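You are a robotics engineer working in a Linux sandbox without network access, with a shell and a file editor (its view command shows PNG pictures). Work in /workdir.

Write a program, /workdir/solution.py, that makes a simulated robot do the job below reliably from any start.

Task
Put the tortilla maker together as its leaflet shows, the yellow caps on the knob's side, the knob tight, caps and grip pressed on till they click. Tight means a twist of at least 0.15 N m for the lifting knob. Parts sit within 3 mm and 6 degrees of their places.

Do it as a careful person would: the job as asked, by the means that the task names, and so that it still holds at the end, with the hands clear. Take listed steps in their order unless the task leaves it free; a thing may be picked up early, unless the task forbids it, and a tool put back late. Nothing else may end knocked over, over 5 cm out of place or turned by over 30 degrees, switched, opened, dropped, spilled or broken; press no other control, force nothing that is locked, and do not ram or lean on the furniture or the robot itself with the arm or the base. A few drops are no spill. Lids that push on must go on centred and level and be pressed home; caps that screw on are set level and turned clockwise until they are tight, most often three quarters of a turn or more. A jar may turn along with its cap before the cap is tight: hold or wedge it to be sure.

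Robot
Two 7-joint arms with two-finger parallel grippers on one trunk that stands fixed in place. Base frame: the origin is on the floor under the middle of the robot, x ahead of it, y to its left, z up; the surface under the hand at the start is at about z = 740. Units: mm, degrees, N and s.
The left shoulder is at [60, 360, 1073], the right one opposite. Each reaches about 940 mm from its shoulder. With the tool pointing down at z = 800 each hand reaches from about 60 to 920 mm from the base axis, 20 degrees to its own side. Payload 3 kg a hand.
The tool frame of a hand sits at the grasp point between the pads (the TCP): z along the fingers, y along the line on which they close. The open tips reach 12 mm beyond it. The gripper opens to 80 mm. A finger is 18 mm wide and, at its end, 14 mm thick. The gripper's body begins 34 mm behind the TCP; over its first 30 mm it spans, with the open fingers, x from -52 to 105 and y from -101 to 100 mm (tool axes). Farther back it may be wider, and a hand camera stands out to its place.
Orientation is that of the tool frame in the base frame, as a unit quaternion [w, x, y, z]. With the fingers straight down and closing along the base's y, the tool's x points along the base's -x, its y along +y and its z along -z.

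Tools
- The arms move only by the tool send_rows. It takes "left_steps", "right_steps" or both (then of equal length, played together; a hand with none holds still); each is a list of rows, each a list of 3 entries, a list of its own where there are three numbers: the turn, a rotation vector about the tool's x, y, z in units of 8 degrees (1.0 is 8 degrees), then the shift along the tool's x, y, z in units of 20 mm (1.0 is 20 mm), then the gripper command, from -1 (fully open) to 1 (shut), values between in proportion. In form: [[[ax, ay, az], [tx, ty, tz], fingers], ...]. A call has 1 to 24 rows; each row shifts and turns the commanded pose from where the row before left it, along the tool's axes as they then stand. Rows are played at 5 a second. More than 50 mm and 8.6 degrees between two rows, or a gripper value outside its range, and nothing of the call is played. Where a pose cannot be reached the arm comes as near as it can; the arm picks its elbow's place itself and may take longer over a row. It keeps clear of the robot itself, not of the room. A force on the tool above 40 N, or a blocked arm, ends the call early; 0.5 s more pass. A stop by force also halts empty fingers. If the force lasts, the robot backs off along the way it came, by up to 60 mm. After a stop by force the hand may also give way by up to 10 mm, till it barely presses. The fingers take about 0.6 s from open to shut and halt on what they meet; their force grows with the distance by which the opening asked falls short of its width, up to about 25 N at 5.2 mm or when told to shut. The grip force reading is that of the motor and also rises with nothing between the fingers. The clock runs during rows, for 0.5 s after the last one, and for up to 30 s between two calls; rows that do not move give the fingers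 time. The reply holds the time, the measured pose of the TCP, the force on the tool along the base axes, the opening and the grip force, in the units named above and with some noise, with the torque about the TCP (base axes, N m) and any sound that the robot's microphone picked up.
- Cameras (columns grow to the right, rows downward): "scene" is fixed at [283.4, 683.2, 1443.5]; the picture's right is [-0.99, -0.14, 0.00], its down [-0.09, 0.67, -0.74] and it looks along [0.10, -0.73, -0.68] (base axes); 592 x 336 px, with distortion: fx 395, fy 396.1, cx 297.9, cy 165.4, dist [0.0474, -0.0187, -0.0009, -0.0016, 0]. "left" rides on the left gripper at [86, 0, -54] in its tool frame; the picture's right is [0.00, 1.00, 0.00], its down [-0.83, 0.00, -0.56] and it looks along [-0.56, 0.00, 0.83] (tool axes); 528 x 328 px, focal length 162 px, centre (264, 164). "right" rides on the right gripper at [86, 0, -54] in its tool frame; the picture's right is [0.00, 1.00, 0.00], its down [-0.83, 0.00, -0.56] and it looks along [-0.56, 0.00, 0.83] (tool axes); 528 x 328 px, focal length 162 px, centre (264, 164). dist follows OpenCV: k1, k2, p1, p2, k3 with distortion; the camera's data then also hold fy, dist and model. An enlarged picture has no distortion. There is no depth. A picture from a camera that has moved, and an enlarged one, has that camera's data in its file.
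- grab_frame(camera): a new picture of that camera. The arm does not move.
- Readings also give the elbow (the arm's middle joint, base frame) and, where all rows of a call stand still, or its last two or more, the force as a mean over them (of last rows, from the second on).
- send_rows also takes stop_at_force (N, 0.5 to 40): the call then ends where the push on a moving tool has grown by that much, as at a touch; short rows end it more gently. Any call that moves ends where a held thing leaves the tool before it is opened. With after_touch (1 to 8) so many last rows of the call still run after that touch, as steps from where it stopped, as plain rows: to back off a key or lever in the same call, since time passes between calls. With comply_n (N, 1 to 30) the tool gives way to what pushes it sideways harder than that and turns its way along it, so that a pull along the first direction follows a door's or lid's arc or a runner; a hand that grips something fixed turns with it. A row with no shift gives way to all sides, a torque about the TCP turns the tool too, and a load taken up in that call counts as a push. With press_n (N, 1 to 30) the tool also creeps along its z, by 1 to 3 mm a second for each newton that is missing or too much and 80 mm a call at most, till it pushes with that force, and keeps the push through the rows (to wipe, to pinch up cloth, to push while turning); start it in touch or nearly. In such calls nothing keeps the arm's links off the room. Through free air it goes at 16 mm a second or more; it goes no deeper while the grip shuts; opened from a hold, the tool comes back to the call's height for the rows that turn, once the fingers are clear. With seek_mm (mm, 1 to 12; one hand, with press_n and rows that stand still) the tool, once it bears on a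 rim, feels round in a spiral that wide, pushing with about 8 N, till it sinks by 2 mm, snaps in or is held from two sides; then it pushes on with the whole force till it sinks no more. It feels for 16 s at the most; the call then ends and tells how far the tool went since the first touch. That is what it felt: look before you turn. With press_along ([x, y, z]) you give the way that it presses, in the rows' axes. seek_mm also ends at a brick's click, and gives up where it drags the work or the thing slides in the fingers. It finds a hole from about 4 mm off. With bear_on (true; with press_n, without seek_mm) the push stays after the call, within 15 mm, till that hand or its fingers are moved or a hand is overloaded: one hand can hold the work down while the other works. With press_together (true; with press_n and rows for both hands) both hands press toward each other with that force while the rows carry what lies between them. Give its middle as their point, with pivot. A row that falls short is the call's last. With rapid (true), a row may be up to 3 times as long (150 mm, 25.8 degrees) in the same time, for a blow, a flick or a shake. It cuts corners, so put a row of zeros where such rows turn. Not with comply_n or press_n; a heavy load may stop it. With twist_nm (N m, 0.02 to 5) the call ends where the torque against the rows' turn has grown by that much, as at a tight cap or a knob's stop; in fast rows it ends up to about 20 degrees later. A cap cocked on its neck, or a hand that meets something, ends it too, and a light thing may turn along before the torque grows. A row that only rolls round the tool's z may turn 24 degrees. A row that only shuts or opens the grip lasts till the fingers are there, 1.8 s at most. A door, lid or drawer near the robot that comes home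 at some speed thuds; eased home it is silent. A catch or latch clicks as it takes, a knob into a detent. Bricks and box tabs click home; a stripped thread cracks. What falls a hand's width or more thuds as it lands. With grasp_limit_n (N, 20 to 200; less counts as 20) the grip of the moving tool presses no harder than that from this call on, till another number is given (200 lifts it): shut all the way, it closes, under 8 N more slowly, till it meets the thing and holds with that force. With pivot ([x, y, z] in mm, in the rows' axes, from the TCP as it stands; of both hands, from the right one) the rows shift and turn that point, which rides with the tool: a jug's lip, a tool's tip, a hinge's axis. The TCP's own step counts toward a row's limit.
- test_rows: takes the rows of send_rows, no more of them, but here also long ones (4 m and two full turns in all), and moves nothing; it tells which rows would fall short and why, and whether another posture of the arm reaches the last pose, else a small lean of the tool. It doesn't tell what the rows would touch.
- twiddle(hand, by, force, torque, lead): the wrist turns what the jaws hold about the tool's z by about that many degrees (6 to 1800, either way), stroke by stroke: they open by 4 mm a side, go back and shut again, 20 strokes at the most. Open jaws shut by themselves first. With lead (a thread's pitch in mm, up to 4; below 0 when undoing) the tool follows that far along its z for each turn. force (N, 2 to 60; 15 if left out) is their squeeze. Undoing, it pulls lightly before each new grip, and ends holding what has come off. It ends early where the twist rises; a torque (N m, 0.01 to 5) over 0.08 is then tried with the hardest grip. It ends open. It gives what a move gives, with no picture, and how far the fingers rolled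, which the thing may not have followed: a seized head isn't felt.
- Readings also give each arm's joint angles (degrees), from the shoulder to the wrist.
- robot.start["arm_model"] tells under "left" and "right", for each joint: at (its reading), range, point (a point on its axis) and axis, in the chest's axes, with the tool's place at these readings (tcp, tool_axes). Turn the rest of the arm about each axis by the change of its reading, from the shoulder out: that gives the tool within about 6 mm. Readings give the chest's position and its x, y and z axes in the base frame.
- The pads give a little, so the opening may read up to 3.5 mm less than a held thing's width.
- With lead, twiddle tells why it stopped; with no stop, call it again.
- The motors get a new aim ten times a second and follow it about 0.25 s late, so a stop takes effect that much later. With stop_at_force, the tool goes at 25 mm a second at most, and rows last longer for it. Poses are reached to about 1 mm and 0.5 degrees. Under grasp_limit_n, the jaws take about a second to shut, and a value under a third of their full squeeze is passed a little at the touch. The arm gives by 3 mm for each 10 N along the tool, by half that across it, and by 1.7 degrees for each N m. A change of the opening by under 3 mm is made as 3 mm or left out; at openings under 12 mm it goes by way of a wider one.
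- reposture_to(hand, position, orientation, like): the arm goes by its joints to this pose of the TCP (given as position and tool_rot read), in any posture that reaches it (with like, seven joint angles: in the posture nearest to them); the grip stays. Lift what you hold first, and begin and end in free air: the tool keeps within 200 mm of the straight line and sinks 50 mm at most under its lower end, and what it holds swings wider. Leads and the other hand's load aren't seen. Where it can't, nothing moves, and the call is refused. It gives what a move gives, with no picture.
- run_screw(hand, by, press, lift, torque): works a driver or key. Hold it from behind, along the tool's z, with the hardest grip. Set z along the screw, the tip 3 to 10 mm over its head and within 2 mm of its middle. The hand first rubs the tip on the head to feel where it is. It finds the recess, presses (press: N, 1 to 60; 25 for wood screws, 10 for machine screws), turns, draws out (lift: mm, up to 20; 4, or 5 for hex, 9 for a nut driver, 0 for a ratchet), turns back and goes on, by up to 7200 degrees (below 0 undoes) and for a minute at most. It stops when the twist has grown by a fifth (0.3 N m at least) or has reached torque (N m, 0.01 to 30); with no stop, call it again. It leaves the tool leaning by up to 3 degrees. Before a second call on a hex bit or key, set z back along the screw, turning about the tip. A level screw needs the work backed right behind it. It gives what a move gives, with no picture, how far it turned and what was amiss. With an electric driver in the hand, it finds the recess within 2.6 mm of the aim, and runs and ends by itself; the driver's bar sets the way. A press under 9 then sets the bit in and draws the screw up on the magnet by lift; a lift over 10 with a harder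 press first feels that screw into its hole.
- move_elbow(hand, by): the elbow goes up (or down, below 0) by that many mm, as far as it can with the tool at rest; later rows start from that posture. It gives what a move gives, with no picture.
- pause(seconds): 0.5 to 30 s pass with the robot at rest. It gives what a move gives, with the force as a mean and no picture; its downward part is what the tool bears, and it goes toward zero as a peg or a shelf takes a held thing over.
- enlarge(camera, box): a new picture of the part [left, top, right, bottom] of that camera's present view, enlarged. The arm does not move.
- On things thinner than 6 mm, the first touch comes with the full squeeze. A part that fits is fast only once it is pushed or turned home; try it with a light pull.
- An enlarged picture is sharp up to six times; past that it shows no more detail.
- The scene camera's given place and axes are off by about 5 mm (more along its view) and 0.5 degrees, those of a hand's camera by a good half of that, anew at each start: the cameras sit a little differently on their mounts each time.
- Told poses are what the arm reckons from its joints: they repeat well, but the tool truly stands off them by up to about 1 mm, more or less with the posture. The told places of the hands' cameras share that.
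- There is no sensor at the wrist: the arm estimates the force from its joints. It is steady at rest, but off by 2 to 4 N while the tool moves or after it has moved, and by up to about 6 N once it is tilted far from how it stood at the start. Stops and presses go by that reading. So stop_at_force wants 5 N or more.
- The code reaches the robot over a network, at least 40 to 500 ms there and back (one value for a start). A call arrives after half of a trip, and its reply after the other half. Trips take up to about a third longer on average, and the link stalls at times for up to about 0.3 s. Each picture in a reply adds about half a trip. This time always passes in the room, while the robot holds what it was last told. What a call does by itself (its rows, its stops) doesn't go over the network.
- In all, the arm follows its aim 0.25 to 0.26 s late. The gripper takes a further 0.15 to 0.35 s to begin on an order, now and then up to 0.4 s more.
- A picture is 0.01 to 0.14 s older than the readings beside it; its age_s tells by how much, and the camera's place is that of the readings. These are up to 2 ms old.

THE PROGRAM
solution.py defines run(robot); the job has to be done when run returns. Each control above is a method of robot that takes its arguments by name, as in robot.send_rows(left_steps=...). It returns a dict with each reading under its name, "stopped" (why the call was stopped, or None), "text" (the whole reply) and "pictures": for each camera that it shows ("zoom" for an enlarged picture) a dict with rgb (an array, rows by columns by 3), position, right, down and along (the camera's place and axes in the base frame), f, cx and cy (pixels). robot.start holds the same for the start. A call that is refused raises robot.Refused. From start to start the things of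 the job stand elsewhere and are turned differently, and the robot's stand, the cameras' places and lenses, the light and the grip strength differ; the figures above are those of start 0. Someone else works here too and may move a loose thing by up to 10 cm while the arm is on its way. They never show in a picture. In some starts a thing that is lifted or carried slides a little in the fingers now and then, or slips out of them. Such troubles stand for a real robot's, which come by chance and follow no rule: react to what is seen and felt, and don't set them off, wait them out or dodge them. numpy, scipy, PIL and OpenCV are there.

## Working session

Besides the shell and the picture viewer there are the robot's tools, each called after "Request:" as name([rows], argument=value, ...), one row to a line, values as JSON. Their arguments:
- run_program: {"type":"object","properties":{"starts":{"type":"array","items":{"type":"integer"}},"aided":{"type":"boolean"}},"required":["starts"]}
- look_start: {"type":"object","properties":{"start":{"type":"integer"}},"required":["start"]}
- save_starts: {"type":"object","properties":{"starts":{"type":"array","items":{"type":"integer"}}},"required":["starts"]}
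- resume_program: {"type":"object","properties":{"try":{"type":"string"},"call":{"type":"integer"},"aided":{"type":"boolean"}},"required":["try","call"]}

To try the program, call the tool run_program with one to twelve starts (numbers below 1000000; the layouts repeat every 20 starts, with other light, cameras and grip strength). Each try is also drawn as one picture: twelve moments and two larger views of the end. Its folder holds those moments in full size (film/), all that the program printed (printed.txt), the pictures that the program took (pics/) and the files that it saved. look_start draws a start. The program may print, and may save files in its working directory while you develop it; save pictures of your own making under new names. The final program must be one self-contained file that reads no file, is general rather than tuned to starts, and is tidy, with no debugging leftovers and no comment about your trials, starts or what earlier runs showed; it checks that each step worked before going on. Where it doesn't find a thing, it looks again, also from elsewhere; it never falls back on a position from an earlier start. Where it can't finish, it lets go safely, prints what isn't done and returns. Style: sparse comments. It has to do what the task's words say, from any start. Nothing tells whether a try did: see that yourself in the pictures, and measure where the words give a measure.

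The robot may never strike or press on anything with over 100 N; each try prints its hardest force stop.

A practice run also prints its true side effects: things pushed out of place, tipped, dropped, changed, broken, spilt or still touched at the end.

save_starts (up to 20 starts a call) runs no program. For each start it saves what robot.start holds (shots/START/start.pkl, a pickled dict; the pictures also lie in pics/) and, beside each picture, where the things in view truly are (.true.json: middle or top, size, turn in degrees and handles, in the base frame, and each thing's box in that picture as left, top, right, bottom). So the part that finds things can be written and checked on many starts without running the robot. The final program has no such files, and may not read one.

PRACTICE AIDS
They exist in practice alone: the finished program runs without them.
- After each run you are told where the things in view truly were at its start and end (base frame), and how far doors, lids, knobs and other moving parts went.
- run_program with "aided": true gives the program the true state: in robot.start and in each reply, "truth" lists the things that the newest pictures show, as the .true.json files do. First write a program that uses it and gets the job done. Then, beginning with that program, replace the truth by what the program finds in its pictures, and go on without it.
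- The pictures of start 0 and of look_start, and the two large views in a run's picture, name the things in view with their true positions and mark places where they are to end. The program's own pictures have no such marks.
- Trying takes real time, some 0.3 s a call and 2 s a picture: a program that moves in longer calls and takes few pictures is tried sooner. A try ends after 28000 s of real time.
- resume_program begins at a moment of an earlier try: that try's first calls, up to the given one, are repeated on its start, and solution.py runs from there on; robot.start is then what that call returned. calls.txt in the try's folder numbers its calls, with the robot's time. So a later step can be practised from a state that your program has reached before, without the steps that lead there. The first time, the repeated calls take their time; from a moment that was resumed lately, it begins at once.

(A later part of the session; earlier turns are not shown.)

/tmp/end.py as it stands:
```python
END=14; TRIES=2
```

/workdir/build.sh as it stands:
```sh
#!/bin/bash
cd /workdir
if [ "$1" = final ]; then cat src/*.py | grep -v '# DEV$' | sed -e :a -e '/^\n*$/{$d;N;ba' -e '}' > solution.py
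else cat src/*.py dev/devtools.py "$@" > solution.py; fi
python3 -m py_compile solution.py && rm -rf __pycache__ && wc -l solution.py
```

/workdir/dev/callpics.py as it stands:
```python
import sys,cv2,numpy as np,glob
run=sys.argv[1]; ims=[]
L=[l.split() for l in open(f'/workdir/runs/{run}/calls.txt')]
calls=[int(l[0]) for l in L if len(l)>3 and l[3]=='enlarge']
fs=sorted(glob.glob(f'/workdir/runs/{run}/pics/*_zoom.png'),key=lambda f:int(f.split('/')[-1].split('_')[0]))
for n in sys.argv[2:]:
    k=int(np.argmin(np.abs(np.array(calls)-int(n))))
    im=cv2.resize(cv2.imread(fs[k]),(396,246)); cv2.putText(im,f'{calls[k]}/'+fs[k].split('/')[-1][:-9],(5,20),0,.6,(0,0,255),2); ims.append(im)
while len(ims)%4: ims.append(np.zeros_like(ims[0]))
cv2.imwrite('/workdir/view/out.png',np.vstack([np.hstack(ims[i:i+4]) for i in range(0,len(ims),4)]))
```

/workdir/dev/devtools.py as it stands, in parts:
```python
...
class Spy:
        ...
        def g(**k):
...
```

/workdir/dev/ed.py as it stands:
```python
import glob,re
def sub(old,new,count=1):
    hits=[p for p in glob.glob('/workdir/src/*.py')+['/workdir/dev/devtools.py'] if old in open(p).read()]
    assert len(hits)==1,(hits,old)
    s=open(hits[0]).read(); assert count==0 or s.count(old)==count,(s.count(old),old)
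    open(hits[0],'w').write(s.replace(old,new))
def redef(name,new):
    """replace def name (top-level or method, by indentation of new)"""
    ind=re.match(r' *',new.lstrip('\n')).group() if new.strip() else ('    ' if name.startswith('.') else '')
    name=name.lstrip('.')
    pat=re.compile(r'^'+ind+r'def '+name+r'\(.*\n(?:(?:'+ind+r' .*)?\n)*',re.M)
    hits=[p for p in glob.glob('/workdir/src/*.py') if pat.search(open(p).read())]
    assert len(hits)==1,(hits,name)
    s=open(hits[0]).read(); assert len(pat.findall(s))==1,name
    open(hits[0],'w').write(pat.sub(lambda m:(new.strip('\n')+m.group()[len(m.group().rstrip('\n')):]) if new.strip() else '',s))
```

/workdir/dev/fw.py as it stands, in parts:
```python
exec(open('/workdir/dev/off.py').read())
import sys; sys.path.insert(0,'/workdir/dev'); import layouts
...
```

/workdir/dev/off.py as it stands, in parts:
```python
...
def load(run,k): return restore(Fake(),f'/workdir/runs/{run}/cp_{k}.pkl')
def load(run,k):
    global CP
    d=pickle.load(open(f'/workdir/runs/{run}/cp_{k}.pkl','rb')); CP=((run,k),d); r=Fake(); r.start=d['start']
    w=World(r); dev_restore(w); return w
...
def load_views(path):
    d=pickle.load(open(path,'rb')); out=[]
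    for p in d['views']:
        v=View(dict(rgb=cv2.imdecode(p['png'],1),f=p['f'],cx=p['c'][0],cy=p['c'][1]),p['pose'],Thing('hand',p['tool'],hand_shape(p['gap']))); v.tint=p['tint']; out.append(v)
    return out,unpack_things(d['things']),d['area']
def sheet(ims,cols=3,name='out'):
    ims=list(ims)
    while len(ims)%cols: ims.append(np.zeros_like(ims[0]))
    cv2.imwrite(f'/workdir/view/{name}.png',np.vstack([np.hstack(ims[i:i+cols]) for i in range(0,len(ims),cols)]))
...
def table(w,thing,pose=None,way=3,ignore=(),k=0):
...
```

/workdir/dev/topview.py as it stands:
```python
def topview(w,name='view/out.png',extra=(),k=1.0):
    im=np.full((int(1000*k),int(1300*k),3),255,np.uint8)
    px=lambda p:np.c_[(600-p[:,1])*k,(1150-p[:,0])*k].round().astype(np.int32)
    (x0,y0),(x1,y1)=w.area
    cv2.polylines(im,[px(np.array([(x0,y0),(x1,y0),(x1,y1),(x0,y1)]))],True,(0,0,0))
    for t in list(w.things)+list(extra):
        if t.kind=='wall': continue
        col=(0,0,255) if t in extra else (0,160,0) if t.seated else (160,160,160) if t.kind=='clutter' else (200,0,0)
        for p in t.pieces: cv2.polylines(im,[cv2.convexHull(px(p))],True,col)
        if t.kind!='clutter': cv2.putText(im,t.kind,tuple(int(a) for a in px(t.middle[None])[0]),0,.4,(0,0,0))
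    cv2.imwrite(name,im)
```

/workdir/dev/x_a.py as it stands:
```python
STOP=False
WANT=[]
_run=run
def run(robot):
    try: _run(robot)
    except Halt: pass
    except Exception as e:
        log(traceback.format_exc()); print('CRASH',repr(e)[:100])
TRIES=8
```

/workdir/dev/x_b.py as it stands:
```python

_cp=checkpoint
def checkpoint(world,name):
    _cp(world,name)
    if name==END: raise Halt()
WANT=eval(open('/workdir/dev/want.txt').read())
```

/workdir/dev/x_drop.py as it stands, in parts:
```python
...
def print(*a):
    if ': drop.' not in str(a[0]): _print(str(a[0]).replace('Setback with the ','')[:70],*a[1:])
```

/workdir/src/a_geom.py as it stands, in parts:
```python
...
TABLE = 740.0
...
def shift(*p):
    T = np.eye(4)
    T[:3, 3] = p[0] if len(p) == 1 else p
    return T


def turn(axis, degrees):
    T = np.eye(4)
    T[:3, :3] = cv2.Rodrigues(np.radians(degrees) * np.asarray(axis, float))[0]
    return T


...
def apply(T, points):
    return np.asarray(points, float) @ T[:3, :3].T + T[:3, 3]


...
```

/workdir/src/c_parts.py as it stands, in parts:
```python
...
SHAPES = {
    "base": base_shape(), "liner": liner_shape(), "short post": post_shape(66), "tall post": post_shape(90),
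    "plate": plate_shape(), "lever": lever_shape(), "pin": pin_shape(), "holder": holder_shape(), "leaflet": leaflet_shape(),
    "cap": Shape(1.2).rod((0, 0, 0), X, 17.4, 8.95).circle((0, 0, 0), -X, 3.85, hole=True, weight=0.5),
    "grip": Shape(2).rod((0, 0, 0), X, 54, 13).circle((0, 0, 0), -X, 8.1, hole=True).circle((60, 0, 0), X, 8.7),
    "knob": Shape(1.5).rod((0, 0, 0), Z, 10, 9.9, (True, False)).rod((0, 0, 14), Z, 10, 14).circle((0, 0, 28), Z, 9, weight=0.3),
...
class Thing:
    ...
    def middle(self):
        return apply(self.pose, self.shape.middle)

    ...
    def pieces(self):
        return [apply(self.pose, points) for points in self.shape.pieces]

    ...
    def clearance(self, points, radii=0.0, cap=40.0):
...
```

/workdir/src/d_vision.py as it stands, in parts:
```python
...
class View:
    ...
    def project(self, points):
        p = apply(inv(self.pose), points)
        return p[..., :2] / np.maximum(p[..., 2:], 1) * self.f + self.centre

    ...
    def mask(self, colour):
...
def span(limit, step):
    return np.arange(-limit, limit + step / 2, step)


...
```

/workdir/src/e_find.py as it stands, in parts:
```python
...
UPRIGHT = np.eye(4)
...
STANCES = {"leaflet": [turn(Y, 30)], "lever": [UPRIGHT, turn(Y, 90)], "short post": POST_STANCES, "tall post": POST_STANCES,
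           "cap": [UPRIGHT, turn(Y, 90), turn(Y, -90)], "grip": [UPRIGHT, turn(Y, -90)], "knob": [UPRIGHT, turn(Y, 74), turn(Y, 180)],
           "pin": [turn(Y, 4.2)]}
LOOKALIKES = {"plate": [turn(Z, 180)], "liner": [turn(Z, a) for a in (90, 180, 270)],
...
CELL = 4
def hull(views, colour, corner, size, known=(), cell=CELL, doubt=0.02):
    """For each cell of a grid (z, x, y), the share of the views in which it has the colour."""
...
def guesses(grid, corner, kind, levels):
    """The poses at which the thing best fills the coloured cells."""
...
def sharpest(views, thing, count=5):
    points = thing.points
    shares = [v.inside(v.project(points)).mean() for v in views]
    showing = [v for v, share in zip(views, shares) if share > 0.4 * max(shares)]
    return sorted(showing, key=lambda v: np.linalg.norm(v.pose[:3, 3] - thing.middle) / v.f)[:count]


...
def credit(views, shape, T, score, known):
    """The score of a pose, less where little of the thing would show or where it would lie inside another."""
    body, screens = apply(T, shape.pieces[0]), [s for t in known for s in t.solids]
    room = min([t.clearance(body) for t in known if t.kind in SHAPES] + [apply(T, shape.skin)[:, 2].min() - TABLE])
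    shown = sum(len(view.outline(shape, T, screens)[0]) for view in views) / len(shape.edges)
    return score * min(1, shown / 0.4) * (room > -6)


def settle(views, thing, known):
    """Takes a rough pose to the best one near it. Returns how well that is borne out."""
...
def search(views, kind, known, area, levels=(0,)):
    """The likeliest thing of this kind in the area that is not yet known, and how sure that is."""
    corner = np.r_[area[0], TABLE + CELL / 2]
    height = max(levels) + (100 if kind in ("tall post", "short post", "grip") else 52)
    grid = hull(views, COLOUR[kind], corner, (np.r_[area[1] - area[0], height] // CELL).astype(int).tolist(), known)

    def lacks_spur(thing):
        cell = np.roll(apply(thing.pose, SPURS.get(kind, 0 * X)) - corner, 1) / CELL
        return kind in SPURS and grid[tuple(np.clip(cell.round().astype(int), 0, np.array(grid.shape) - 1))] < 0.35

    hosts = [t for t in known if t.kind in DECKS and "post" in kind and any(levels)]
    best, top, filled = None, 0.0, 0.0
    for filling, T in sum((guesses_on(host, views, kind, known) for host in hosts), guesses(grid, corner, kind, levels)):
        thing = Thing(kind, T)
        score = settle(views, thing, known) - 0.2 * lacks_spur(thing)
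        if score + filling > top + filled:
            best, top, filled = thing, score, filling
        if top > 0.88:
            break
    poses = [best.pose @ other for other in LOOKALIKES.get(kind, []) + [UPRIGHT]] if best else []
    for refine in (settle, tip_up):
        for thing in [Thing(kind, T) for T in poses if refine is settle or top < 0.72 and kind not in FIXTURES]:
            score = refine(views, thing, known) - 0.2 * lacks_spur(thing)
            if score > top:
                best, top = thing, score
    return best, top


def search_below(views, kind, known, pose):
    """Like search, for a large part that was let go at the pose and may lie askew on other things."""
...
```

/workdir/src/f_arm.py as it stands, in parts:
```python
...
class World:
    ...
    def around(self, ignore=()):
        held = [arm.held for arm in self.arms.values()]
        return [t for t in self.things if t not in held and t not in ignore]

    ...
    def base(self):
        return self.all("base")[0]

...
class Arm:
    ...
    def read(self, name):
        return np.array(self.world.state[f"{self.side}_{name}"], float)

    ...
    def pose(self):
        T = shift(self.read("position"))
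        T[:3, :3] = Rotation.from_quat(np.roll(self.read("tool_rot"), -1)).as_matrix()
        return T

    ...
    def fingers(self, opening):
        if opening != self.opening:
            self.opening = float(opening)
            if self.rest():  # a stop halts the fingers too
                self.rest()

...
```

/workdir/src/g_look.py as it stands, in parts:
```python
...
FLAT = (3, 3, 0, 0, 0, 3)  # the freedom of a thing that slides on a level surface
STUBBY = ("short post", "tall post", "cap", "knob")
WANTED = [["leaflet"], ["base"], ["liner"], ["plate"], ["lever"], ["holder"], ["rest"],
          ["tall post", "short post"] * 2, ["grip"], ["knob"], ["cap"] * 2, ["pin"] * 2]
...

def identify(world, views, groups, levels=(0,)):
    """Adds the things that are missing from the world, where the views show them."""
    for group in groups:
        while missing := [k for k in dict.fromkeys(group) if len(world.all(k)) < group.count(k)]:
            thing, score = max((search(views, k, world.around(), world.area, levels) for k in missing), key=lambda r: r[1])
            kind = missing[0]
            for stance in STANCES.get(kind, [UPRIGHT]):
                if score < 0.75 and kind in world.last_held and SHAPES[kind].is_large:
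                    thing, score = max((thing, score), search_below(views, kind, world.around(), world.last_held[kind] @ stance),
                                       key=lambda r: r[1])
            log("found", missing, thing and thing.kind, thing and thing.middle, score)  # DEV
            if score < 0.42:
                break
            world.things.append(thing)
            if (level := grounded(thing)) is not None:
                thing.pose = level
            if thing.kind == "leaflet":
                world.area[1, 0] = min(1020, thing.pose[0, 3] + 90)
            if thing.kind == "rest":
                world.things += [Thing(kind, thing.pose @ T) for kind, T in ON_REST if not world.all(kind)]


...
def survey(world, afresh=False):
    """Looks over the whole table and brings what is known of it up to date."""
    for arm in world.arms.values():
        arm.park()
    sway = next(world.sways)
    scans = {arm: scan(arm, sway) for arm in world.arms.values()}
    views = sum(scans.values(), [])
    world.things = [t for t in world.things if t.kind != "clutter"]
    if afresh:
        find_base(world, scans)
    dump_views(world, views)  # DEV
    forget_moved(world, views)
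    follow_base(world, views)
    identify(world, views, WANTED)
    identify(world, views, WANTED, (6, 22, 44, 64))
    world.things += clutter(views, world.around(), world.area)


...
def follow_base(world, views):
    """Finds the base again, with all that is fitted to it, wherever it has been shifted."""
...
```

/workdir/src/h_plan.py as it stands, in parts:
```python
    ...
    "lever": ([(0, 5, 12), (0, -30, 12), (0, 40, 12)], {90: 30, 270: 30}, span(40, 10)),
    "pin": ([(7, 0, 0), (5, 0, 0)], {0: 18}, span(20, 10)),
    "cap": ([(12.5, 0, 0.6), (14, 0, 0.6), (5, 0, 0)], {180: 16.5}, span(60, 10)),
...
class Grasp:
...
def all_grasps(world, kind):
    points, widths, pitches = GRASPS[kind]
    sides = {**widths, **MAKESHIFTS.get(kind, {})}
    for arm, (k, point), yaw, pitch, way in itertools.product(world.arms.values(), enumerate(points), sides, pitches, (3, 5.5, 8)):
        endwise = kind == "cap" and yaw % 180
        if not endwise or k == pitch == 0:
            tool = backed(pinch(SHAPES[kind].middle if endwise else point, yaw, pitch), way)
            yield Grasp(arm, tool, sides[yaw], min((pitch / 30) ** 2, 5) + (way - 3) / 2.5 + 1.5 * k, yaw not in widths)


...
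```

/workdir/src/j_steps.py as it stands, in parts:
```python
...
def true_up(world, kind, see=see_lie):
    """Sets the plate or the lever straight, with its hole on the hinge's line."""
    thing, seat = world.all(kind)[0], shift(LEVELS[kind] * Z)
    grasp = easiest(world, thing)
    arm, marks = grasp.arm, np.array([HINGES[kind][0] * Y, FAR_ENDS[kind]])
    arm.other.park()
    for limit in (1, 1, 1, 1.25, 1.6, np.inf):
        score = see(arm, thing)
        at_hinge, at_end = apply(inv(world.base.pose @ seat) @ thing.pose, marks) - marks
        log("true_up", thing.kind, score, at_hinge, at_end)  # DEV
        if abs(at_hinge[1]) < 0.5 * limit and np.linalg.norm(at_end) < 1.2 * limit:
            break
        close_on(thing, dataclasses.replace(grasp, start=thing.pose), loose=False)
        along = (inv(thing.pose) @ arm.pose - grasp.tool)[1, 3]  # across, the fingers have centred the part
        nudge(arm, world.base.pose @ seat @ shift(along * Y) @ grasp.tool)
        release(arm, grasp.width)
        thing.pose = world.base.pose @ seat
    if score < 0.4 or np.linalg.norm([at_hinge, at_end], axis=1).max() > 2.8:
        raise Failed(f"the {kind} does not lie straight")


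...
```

```bash
cd /workdir && cat > /tmp/e.py <<'E'
from ed import *
sub('''        if abs(at_hinge[1]) < 0.5 * limit and np.linalg.norm(at_end) < 1.2 * limit:
''','''        if max(abs(at_hinge[0]) / 2, abs(at_hinge[1]) / 0.5, np.linalg.norm(at_end) / 1.2) < limit:
''')
sub('''    body, screens = apply(T, shape.pieces[0]), [s for t in known for s in t.solids]
    room = min([t.clearance(body) for t in known if t.kind in SHAPES] + [apply(T, shape.skin)[:, 2].min() - TABLE])
''','''    body, whole, screens = apply(T, shape.pieces[0]), apply(T, shape.skin), [s for t in known for s in t.solids]
    rooms = [t.clearance(whole if t.kind == "base" and shape is SHAPES["pin"] else body) for t in known if t.kind in SHAPES]
    room = min(rooms + [whole[:, 2].min() - TABLE])
''')
E
PYTHONPATH=dev python3 /tmp/e.py; echo "END=14; TRIES=7" > /tmp/end.py; ./build.sh dev/x_a.py dev/x_b.py /tmp/end.py; cat runs/04[4-9]*/log.txt runs/05*/log.txt | grep -o "true_up.*" | python3 -c "
import sys,re,numpy as np
v=np.array([[float(x) for x in re.findall(r'-?\d+\.\d*',l)] for l in sys.stdin])
print(len(v),[(t,int((np.abs(v[:,1])>t).sum()),int(((np.abs(v[:,1])>t)&(np.abs(v[:,2])<.5)&(np.hypot(v[:,4],v[:,5])<1.2)).sum())) for t in (1,1.5,2,2.5)])"
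```

```text
2514 solution.pyTraceback (most recent call last):
  File "<string>", line 3, in <module>
    v=np.array([[float(x) for x in re.findall(r'-?\d+\.\d*',l)] for l in sys.stdin])
ValueError: setting an array element with a sequence. The requested array has an inhomogeneous shape after 1 dimensions. The detected shape was (329,) + inhomogeneous part.
```

Request:
resume_program(try="058_start245", call=1488)

```text
start 245: the program ran to its end; ended at 2224 s after 434 calls; force stops 0; side effects: none; picture: runs/062_start245/film.png
truly, at the start (base frame, mm): tortilla maker base middle [727.0, -55.0, 752.0], turned 90.0 degrees; press liner middle [755.0, -258.0, 751.0], turned 153.0 degrees; short press post middle [602.0, 132.0, 755.0], turned -98.0 degrees; short press post middle [484.0, -81.0, 773.0], turned -72.0 degrees; tall press post middle [537.0, -81.0, 785.0], turned -28.0 degrees; tall press post middle [621.0, 284.0, 785.0], turned 9.0 degrees; pressing plate middle [744.0, 137.0, 762.0], turned -87.0 degrees; press lever middle [796.0, 298.0, 751.0], turned -83.0 degrees; hinge pin middle [492.0, -253.0, 755.0], turned 12.0 degrees; hinge pin middle [531.0, -245.0, 755.0], turned 12.0 degrees; lifting knob middle [668.0, -405.0, 754.0], turned 125.0 degrees; pin cap middle [509.0, -342.0, 755.0], turned 12.0 degrees; pin cap middle [548.0, -333.0, 755.0], turned 12.0 degrees; lever grip middle [579.0, -274.0, 759.0], turned 12.0 degrees; post holder middle [523.0, 129.0, 750.0], turned -104.0 degrees; pin rest middle [541.0, -282.0, 747.0], turned -78.0 degrees
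truly, at the end (base frame, mm): tortilla maker base middle [635.0, -50.0, 752.0], turned 94.0 degrees; press liner middle [635.0, -37.0, 771.0], turned 94.0 degrees; short press post middle [534.0, -83.0, 781.0], turned 94.0 degrees; short press post middle [530.0, -31.0, 781.0], turned -86.0 degrees; tall press post middle [739.0, -68.0, 793.0], turned -86.0 degrees; tall press post middle [736.0, -16.0, 793.0], turned -86.0 degrees; pressing plate middle [619.0, -51.0, 786.0], turned 94.0 degrees; press lever middle [619.0, -50.0, 820.0], turned 95.0 degrees; hinge pin middle [532.0, -60.0, 796.0], turned 4.0 degrees; hinge pin middle [755.0, -84.0, 773.0], turned 119.0 degrees; lifting knob middle [681.0, 8.0, 798.0], turned 23.0 degrees; pin cap middle [509.0, -342.0, 755.0], turned 12.0 degrees; pin cap middle [548.0, -333.0, 755.0], turned 12.0 degrees; lever grip middle [579.0, -274.0, 759.0], turned 12.0 degrees
Setback with the lever's pin: no way to bring the pin to its place.
748 no way to bring the pin to its place
Setback with the lever's pin: the pin is nowhere to be seen.
805 the pin is nowhere to be seen
Setback with the lever's pin: no way to bring the pin to its place.
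862 no way to bring the pin to its place
Setback with the lever's pin: no way to bring the pin to its place.
919 no way to bring the pin to its place
Setback with the lever's pin: no way to bring the pin to its place.
976 no way to bring the pin to its place
Setback with the lever's pin: the pin is nowhere to be seen.
1033 the pin is nowhere to be seen
Setback with the lever's pin: no way to bring the pin to its place.
1090 no way to bring the pin to its place
Not done: the lever's pin, the first cap, the second cap, the grip, straightening the lever.
```

```bash
cd /workdir && grep "found\|true_up\|rake" runs/062_start245/log.txt | cut -c1-150; cat > /tmp/a.py <<'E'
exec(open('dev/off.py').read())
for f in ('f748','f862','f919','f976','f1090'):
    w=load('062_start245',f)
    for t in w.things:
        if t.kind=='clutter' and t.shape.size<110 and t.shape.size>100:
            print(f,t.middle.round(),t.pose[:3,0].round(2),t.pose[:3,3].round())
            if f=='f919':
                p=Thing('pin',t.pose); w.things[w.things.index(t)]=p; table(w,p)
E
python3 /tmp/a.py; python3 dev/callpics.py 062_start245 $(grep enlarge runs/062_start245/calls.txt | tail -2 | cut -d' ' -f1) 2>&1 | tail -1; ls runs/062_start245/pics | sort -n | tail -4
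```

```text
[711 1757s r62] found ['pin'] pin [959.85  81.52 744.8 ] 0.47
[715 1784s r84] true_up lever 0.94 [3.17 0.1  0.  ] [-0.12  0.08  0.  ]
[732 1803s r115] true_up lever 0.92 [-0.56  0.7   0.  ] [1.76 0.69 0.  ]
[748 1821s r143] true_up lever 0.96 [ 1.52 -0.18  0.  ] [ 0.18 -0.19  0.  ]
[801 1881s r211] found ['pin'] pin [933.03  82.02 746.86] 0.37
[801 1881s r213] found ['pin'] pin [973.36  81.77 807.72] 0.30
[805 1893s r224] true_up lever 0.93 [ 1.5  -0.14  0.  ] [ 0.17 -0.15  0.  ]
[858 1936s r270] found ['pin'] pin [958.99  82.12 746.86] 0.43
[862 1946s r280] true_up lever 0.94 [ 1.55 -0.2   0.  ] [ 0.23 -0.21  0.  ]
[915 2005s r344] found ['pin'] pin [935.65  77.96 742.14] 0.42
[919 2014s r354] true_up lever 0.91 [ 1.57 -0.22  0.  ] [ 0.16 -0.22  0.  ]
[972 2072s r418] found ['pin'] pin [929.46  82.81 746.86] 0.43
[976 2081s r427] true_up lever 0.91 [ 1.47 -0.15  0.  ] [ 0.13 -0.16  0.  ]
[1029 2139s r493] found ['pin'] pin [958.12  81.71 746.86] 0.41
[1029 2139s r496] found ['pin'] pin [968.14  80.75 745.84] 0.37
[1033 2153s r507] true_up lever 0.93 [ 1.5 -0.2  0. ] [ 0.18 -0.2   0.  ]
[1086 2197s r551] found ['pin'] pin [958.61  81.29 746.86] 0.45
[1090 2206s r560] true_up lever 0.90 [ 1.51 -0.19  0.  ] [ 0.13 -0.2   0.  ]
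f748 [960.  82. 745.] [ 1.    0.05 -0.03] [909.  79. 747.]
f862 [959.  82. 747.] [ 1.    0.04 -0.07] [908.  80. 751.]
f919 [936.  78. 742.] [-1.    0.01 -0.09] [987.  77. 747.]
  l 0 -20:ik -10:ik 0:ik 10:ik 20:ik
  r 0 -20:ik -10:ik 0:ik 10:ik 20:ik
f976 [929.  83. 747.] [-0.99 -0.11 -0.07] [980.  88. 751.]
f1090 [959.  81. 747.] [ 1.    0.06 -0.07] [908.  78. 751.]
IndexError: list index out of range
1986_zoom.json
1986_zoom.png
1987_zoom.json
1987_zoom.png
```

```bash
cd /workdir && cat > /tmp/a.py <<'E'
exec(open('dev/off.py').read())
vs,things,area=load_views('runs/062_start245/views_1086.pkl')
p=Thing('pin',shift(755-50,-84,773))
ims=[]
for v in sharpest(vs,p,6):
    uv=v.project(np.array([755,-84,773.])).astype(int)
    big=np.pad(v.rgb[:,:,::-1],((100,100),(100,100),(0,0))); m=np.pad(v.mask('steel'),100)
    c=big[uv[1]+30:uv[1]+170,uv[0]+30:uv[0]+170]; 
    if c.shape[:2]==(140,140): ims.append(np.vstack([cv2.resize(c,(260,260)),cv2.resize(np.dstack([m[uv[1]+30:uv[1]+170,uv[0]+30:uv[0]+170]]*3).astype(np.uint8)*255,(260,260))]))
sheet(ims,6)
E
python3 /tmp/a.py
```

```text
(no output)
```

View /workdir/view/out.png

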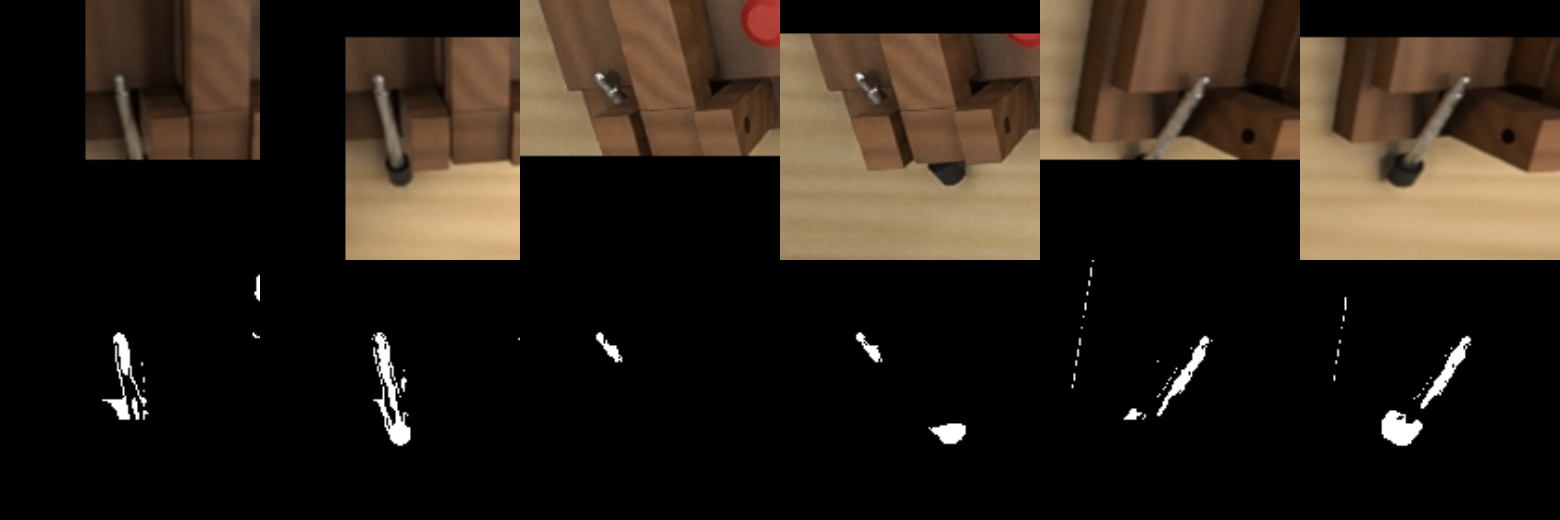

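```bash
cd /workdir && cp -r src /tmp/src_before && cat > /tmp/e.py <<'E'
from ed import *
sub('''           "pin": [turn(Y, 4.2)]}''','''           "pin": [turn(Y, a) for a in (4.2, 24, -18, -36, -54)]}''')
sub('''(100 if kind in ("tall post", "short post", "grip") else 52)''','''(100 if kind in ("tall post", "short post", "grip", "pin") else 52)''')
sub('''    "pin": ([(7, 0, 0), (5, 0, 0)], {0: 18}, span(20, 10)),''','''    "pin": ([(7, 0, 0), (5, 0, 0), (40, 0, 0), (72, 0, 0)], {0: 18}, (*span(20, 10), -38, 38, -56, 56)),''')
sub('''        endwise = kind == "cap" and yaw % 180
''','''        endwise, by_shaft = kind == "cap" and yaw % 180, kind == "pin" and k > 1
''')
sub('''            yield Grasp(arm, tool, sides[yaw], min((pitch / 30) ** 2, 5) + (way - 3) / 2.5 + 1.5 * k, yaw not in widths)
''','''            cost = min((pitch / 30) ** 2, 5) + (way - 3) / 2.5 + 1.5 * k
            yield Grasp(arm, tool, 8 if by_shaft else sides[yaw], cost, by_shaft or yaw not in widths)
''')
E
PYTHONPATH=dev python3 /tmp/e.py; cat > /tmp/a.py <<'E'
exec(open('dev/off.py').read())
import sys
for f in sys.argv[1:]:
    vs,things,area=load_views(f)
    known=[t for t in things if t.kind!='clutter' and not (t.kind=='pin' and not t.seated)]
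    w=load('062_start245','f1090'); w.things=known; follow_base(w,vs)
    for levels in ((0,),(6,22,44,64)):
        t0=time.time(); t,s=search(vs,'pin',known,area,levels)
        print(f[5:],levels,t.middle.round(),t.pose[:3,0].round(2),round(s,2),round(time.time()-t0,1))
E
ls runs/061_start245/views_* runs/062_start245/views_{8,9}* | xargs -P2 -n3 python3 /tmp/a.py | grep -v follow
```

```text
062_start245/views_858.pkl (0,) [959.  82. 747.] [ 1.    0.04 -0.07] 0.43 3.6
062_start245/views_858.pkl (6, 22, 44, 64) [ 952. -328.  784.] [-0.93 -0.16 -0.33] 0.49 3.2
062_start245/views_915.pkl (0,) [936.  78. 742.] [-1.    0.01 -0.09] 0.42 4.0
062_start245/views_915.pkl (6, 22, 44, 64) [960. 511. 828.] [-0.34 -0.89  0.31] 0.36 3.6
062_start245/views_972.pkl (0,) [929.  83. 747.] [-0.99 -0.11 -0.07] 0.43 2.7
062_start245/views_972.pkl (6, 22, 44, 64) [974.  76. 819.] [-0.75 -0.19  0.63] 0.33 3.5
061_start245/views_711.pkl (0,) [ 961. -340.  763.] [-0.91 -0.01 -0.41] 0.44 3.2
061_start245/views_711.pkl (6, 22, 44, 64) [723. -95. 801.] [-0.37  0.69  0.62] 0.79 2.6
061_start245/views_768.pkl (0,) [935.  81. 747.] [-1.    0.02 -0.07] 0.35 3.0
061_start245/views_768.pkl (6, 22, 44, 64) [724. -94. 796.] [-0.36  0.74  0.57] 0.71 4.2
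062_start245/views_801.pkl (0,) [933.  82. 747.] [-1.    0.   -0.07] 0.37 2.5
062_start245/views_801.pkl (6, 22, 44, 64) [976.  73. 818.] [-0.74  0.21  0.64] 0.35 2.8
```

```bash
cd /workdir && cat > /tmp/b.py <<'E'
exec(open('dev/off.py').read())
vs,things,area=load_views('runs/062_start245/views_915.pkl')
known=[t for t in things if t.kind!='clutter' and not (t.kind=='pin' and not t.seated)]
print([t.pose[:3,3] for t in known if t.kind=='leaflet'],area)
corner=np.r_[area[0],TABLE+CELL/2]
grid=hull(vs,'steel',corner,(np.r_[area[1]-area[0],100]//CELL).astype(int).tolist(),known)
for s,T in guesses(grid,corner,'pin',(0,)): print(round(s,2),apply(T,51*X).round(),T[:3,0].round(2))
c=np.array([755-80,-84-80,742.]); g=hull(vs,'steel',c,(40,40,25),known)
for s,T in guesses(g,c,'pin',(0,))[:4]:
    t=Thing('pin',T); sc=settle(vs,t,known); print('local',round(s,2),apply(T,51*X).round(),T[:3,0].round(2),round(sc,2),t.middle.round(),t.pose[:3,0].round(2))
cv2.imwrite('view/out.png',np.hstack([cv2.resize((grid.max(0)*255).astype(np.uint8),(700,500),interpolation=0),cv2.resize((g.max(2)[::-1]*255).astype(np.uint8),(600,500),interpolation=0)]))
E
python3 /tmp/b.py
```

```text
[array([ 886.83, -126.88,  745.  ])] [[ 430 -516]
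 [ 976  520]]
0.52 [ 704. -511.  763.] [ 0.88 -0.24 -0.41]
0.52 [944.  75. 763.] [-0.88  0.24 -0.41]
0.5 [952.  75. 777.] [-0.7   0.4   0.59]
0.49 [968.  69. 764.] [ 0.92 -0.25  0.31]
0.48 [932.  75. 747.] [-0.96  0.26 -0.07]
0.48 [ 644. -511.  763.] [-0.88 -0.24 -0.41]
0.48 [ 964. -511.  763.] [-0.88 -0.24 -0.41]
0.48 [961.  84. 786.] [0.57 0.15 0.81]
0.48 [961.  80. 747.] [-1.    0.   -0.07]
0.47 [971.  71. 786.] [-0.51  0.29  0.81]
0.47 [968.  57. 747.] [ 0.86 -0.5  -0.07]
0.46 [967.  80. 747.] [ 1.    0.   -0.07]
local 0.41 [753. -87. 777.] [-0.78 -0.21  0.59] 0.75 [755. -85. 772.] [-0.83 -0.19  0.53]
local 0.35 [753. -69. 764.] [-0.92  0.25  0.31] 0.65 [749. -75. 764.] [-0.95  0.    0.31]
local 0.31 [761. -73. 777.] [-0.78  0.21  0.59] 0.44 [758. -66. 778.] [-0.75  0.22  0.62]
```

View /workdir/view/out.png

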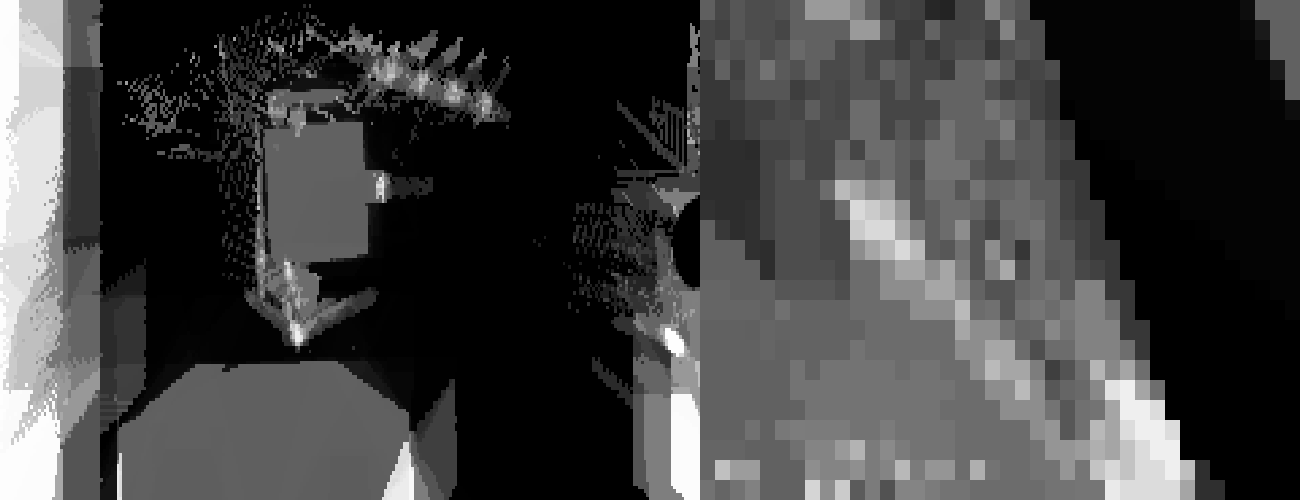

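```bash
cd /workdir && cat > /tmp/e.py <<'E'
from ed import *
sub('''            kind = missing[0]
            for stance in STANCES.get(kind, [UPRIGHT]):
                if score < 0.75 and kind in world.last_held and SHAPES[kind].is_large:
                    thing, score = max((thing, score), search_below(views, kind, world.around(), world.last_held[kind] @ stance),
                                       key=lambda r: r[1])
''','''            further = (found for k in missing if k in world.last_held for found in where_let_go(world, views, k))
            while score < 0.75 and (found := next(further, None)):
                thing, score = max((thing, score), found, key=lambda r: r[1])
''')
sub('''def identify(world''','''def where_let_go(world, views, kind):
    """The results of searching around the place where a part was last in the fingers."""
    pose = world.last_held[kind]
    if SHAPES[kind].is_large:
        return (search_below(views, kind, world.around(), pose @ stance) for stance in STANCES.get(kind, [UPRIGHT]))
    area = np.clip(apply(pose, SHAPES[kind].middle)[:2], world.area[0] + 130, world.area[1] - 130) + [[-130], [130]]
    return (search(views, kind, world.around(), area, levels) for levels in ((0,), RAISED))


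def identify(world''')
sub('identify(world, views, WANTED, (6, 22, 44, 64))','identify(world, views, WANTED, RAISED)')
sub('''STUBBY = (''','''RAISED = (6, 22, 44, 64)  # the heights at which a part may lie on other things
STUBBY = (''')
E
PYTHONPATH=dev python3 /tmp/e.py; cat > /tmp/end.py <<'E'
END=14; TRIES=6
_dr=dev_restore
def dev_restore(w):
    r=_dr(w); w.last_held['pin']=w.base.pose@shift(-54,-103,80); return r
E
./build.sh dev/x_a.py dev/x_b.py /tmp/end.py
```

```text
2526 solution.py
```

Request:
resume_program(try="058_start245", call=1488)

```text
start 245: the program ran to its end; ended at 1959 s after 214 calls; force stops 0; side effects: none; picture: runs/063_start245/film.png
truly, at the start (base frame, mm): tortilla maker base middle [727.0, -55.0, 752.0], turned 90.0 degrees; press liner middle [755.0, -258.0, 751.0], turned 153.0 degrees; short press post middle [602.0, 132.0, 755.0], turned -98.0 degrees; short press post middle [484.0, -81.0, 773.0], turned -72.0 degrees; tall press post middle [537.0, -81.0, 785.0], turned -28.0 degrees; tall press post middle [621.0, 284.0, 785.0], turned 9.0 degrees; pressing plate middle [744.0, 137.0, 762.0], turned -87.0 degrees; press lever middle [796.0, 298.0, 751.0], turned -83.0 degrees; hinge pin middle [492.0, -253.0, 755.0], turned 12.0 degrees; hinge pin middle [531.0, -245.0, 755.0], turned 12.0 degrees; lifting knob middle [668.0, -405.0, 754.0], turned 125.0 degrees; pin cap middle [509.0, -342.0, 755.0], turned 12.0 degrees; pin cap middle [548.0, -333.0, 755.0], turned 12.0 degrees; lever grip middle [579.0, -274.0, 759.0], turned 12.0 degrees; post holder middle [523.0, 129.0, 750.0], turned -104.0 degrees; pin rest middle [541.0, -282.0, 747.0], turned -78.0 degrees
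truly, at the end (base frame, mm): tortilla maker base middle [635.0, -50.0, 752.0], turned 94.0 degrees; press liner middle [635.0, -37.0, 771.0], turned 94.0 degrees; short press post middle [534.0, -83.0, 781.0], turned 94.0 degrees; short press post middle [530.0, -31.0, 781.0], turned -86.0 degrees; tall press post middle [739.0, -68.0, 793.0], turned -86.0 degrees; tall press post middle [736.0, -16.0, 793.0], turned -86.0 degrees; pressing plate middle [619.0, -51.0, 786.0], turned 94.0 degrees; press lever middle [619.0, -50.0, 820.0], turned 94.0 degrees; hinge pin middle [532.0, -60.0, 796.0], turned 4.0 degrees; hinge pin middle [738.0, -46.0, 820.0], turned -176.0 degrees; lifting knob middle [681.0, 8.0, 798.0], turned 23.0 degrees; pin cap middle [509.0, -342.0, 755.0], turned 12.0 degrees; pin cap middle [548.0, -333.0, 755.0], turned 12.0 degrees; lever grip middle [579.0, -274.0, 759.0], turned 12.0 degrees; tortilla maker leaflet middle [983.0, -124.0, 873.0], turned -88.0 degrees; pin rest middle [541.0, -282.0, 747.0], turned -78.0 degrees
Setback with the lever's pin: something has been moved.
749 something has been moved
```

```bash
cd /workdir && grep "found\|take\|FAILED\|check" runs/063_start245/log.txt | cut -c1-150; cat dev/x_drop.py; ./build.sh dev/x_a.py
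```

```text
[711 1758s r66] found ['pin'] pin [723.17 -95.04 799.4 ] 0.75
[715 1792s r87] take lever right [619.21 -49.12 818.56] 6.42 [127.28 127.28  -0.  ]
[732 1813s r116] take lever right [620.32 -50.21 818.56] 6.42 [127.28 127.28  -0.  ]
[744 1828s r136] take pin right [723.17 -95.04 799.4 ] 14.97 [179.32  -0.    15.69]
[749 1836s r141] FAILED Failed('something has been moved') 
      take(moved, move)
    File "solution.py", line 1698, in take
[802 1881s r193] found ['pin'] pin [720.89 -92.9  789.03] 0.72
[806 1898s r207] take pin right [720.89 -92.9  789.03] 5.11 [  0. 180.   0.]
[873 1958s r311] check pin 0.93 [-2.29 -0.01  0.12] [ 0.03  0.47 -0.11]

import inspect as _ins
TRIES=9
_swing=Arm.swing; DROPPED={}; RNG=[None]; MISS=[0]; EARLY=[None]
def swing(self,T,q):
    w=self.world
    if RNG[0] is None:
        RNG[0]=np.random.default_rng(int(time.time()*1000)%2**31)
    rng=RNG[0]; stack=_ins.stack(0)
    if self.held and stack[1].function=='travel' and stack[2].function=='fetch' and q is stack[1].frame.f_locals['stops'][-1]:
        key=(self.held.kind,len(w.assembly))
        if DROPPED.get(key,0)<DROPS.get(self.held.kind,0):
            DROPPED[key]=DROPPED.get(key,0)+1
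            now=self.read('joint angles'); d=distance(self.aim,T); f=1-min(1,rng.uniform(5,130)/max(d,1))
            m=now+(q-now)*f; _swing(self,self.chain.forward(m)[0],m)
            thing,self.held=self.held,None; thing.pose=self.pose@self.hold
            log('DROP',thing.kind,apply(inv(w.base.pose),thing.middle))
            self.fingers(self.gap+10); self.rest(); self.fingers(0); self.aim=self.pose
            if min(t.clearance(thing.points) for t in w.assembly) > 0: w.forget(thing)
            raise Failed(f"drop")
    _swing(self,T,q)
Arm.swing=swing
_dump=dump_views
def dump_views(world,views):
    _dump(world,views)
    tr={}
    for t in SPY.truths[-32:]:
        for x in t or []: tr[str(x.get('name')),str(x.get('middle'))]=x
    pickle.dump(list(tr.values()),open(f'truth_{SPY.n}.pkl','wb'))
def failed(world,e,attempt):
    log('FAILED',repr(e)[:150],'' if str(e)=='drop' else '\n  '+traceback.format_exc().replace('\n','\n  '))
    checkpoint(world,f'f{SPY.n}')
    MISS[0]=MISS[0]+1 if 'nowhere' in str(e) else 0
    if MISS[0]>=3: raise Halt()
_print=print
def print(*a):
    if ': drop.' not in str(a[0]): _print(str(a[0]).replace('Setback with the ','')[:70],*a[1:])
2516 solution.py
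```

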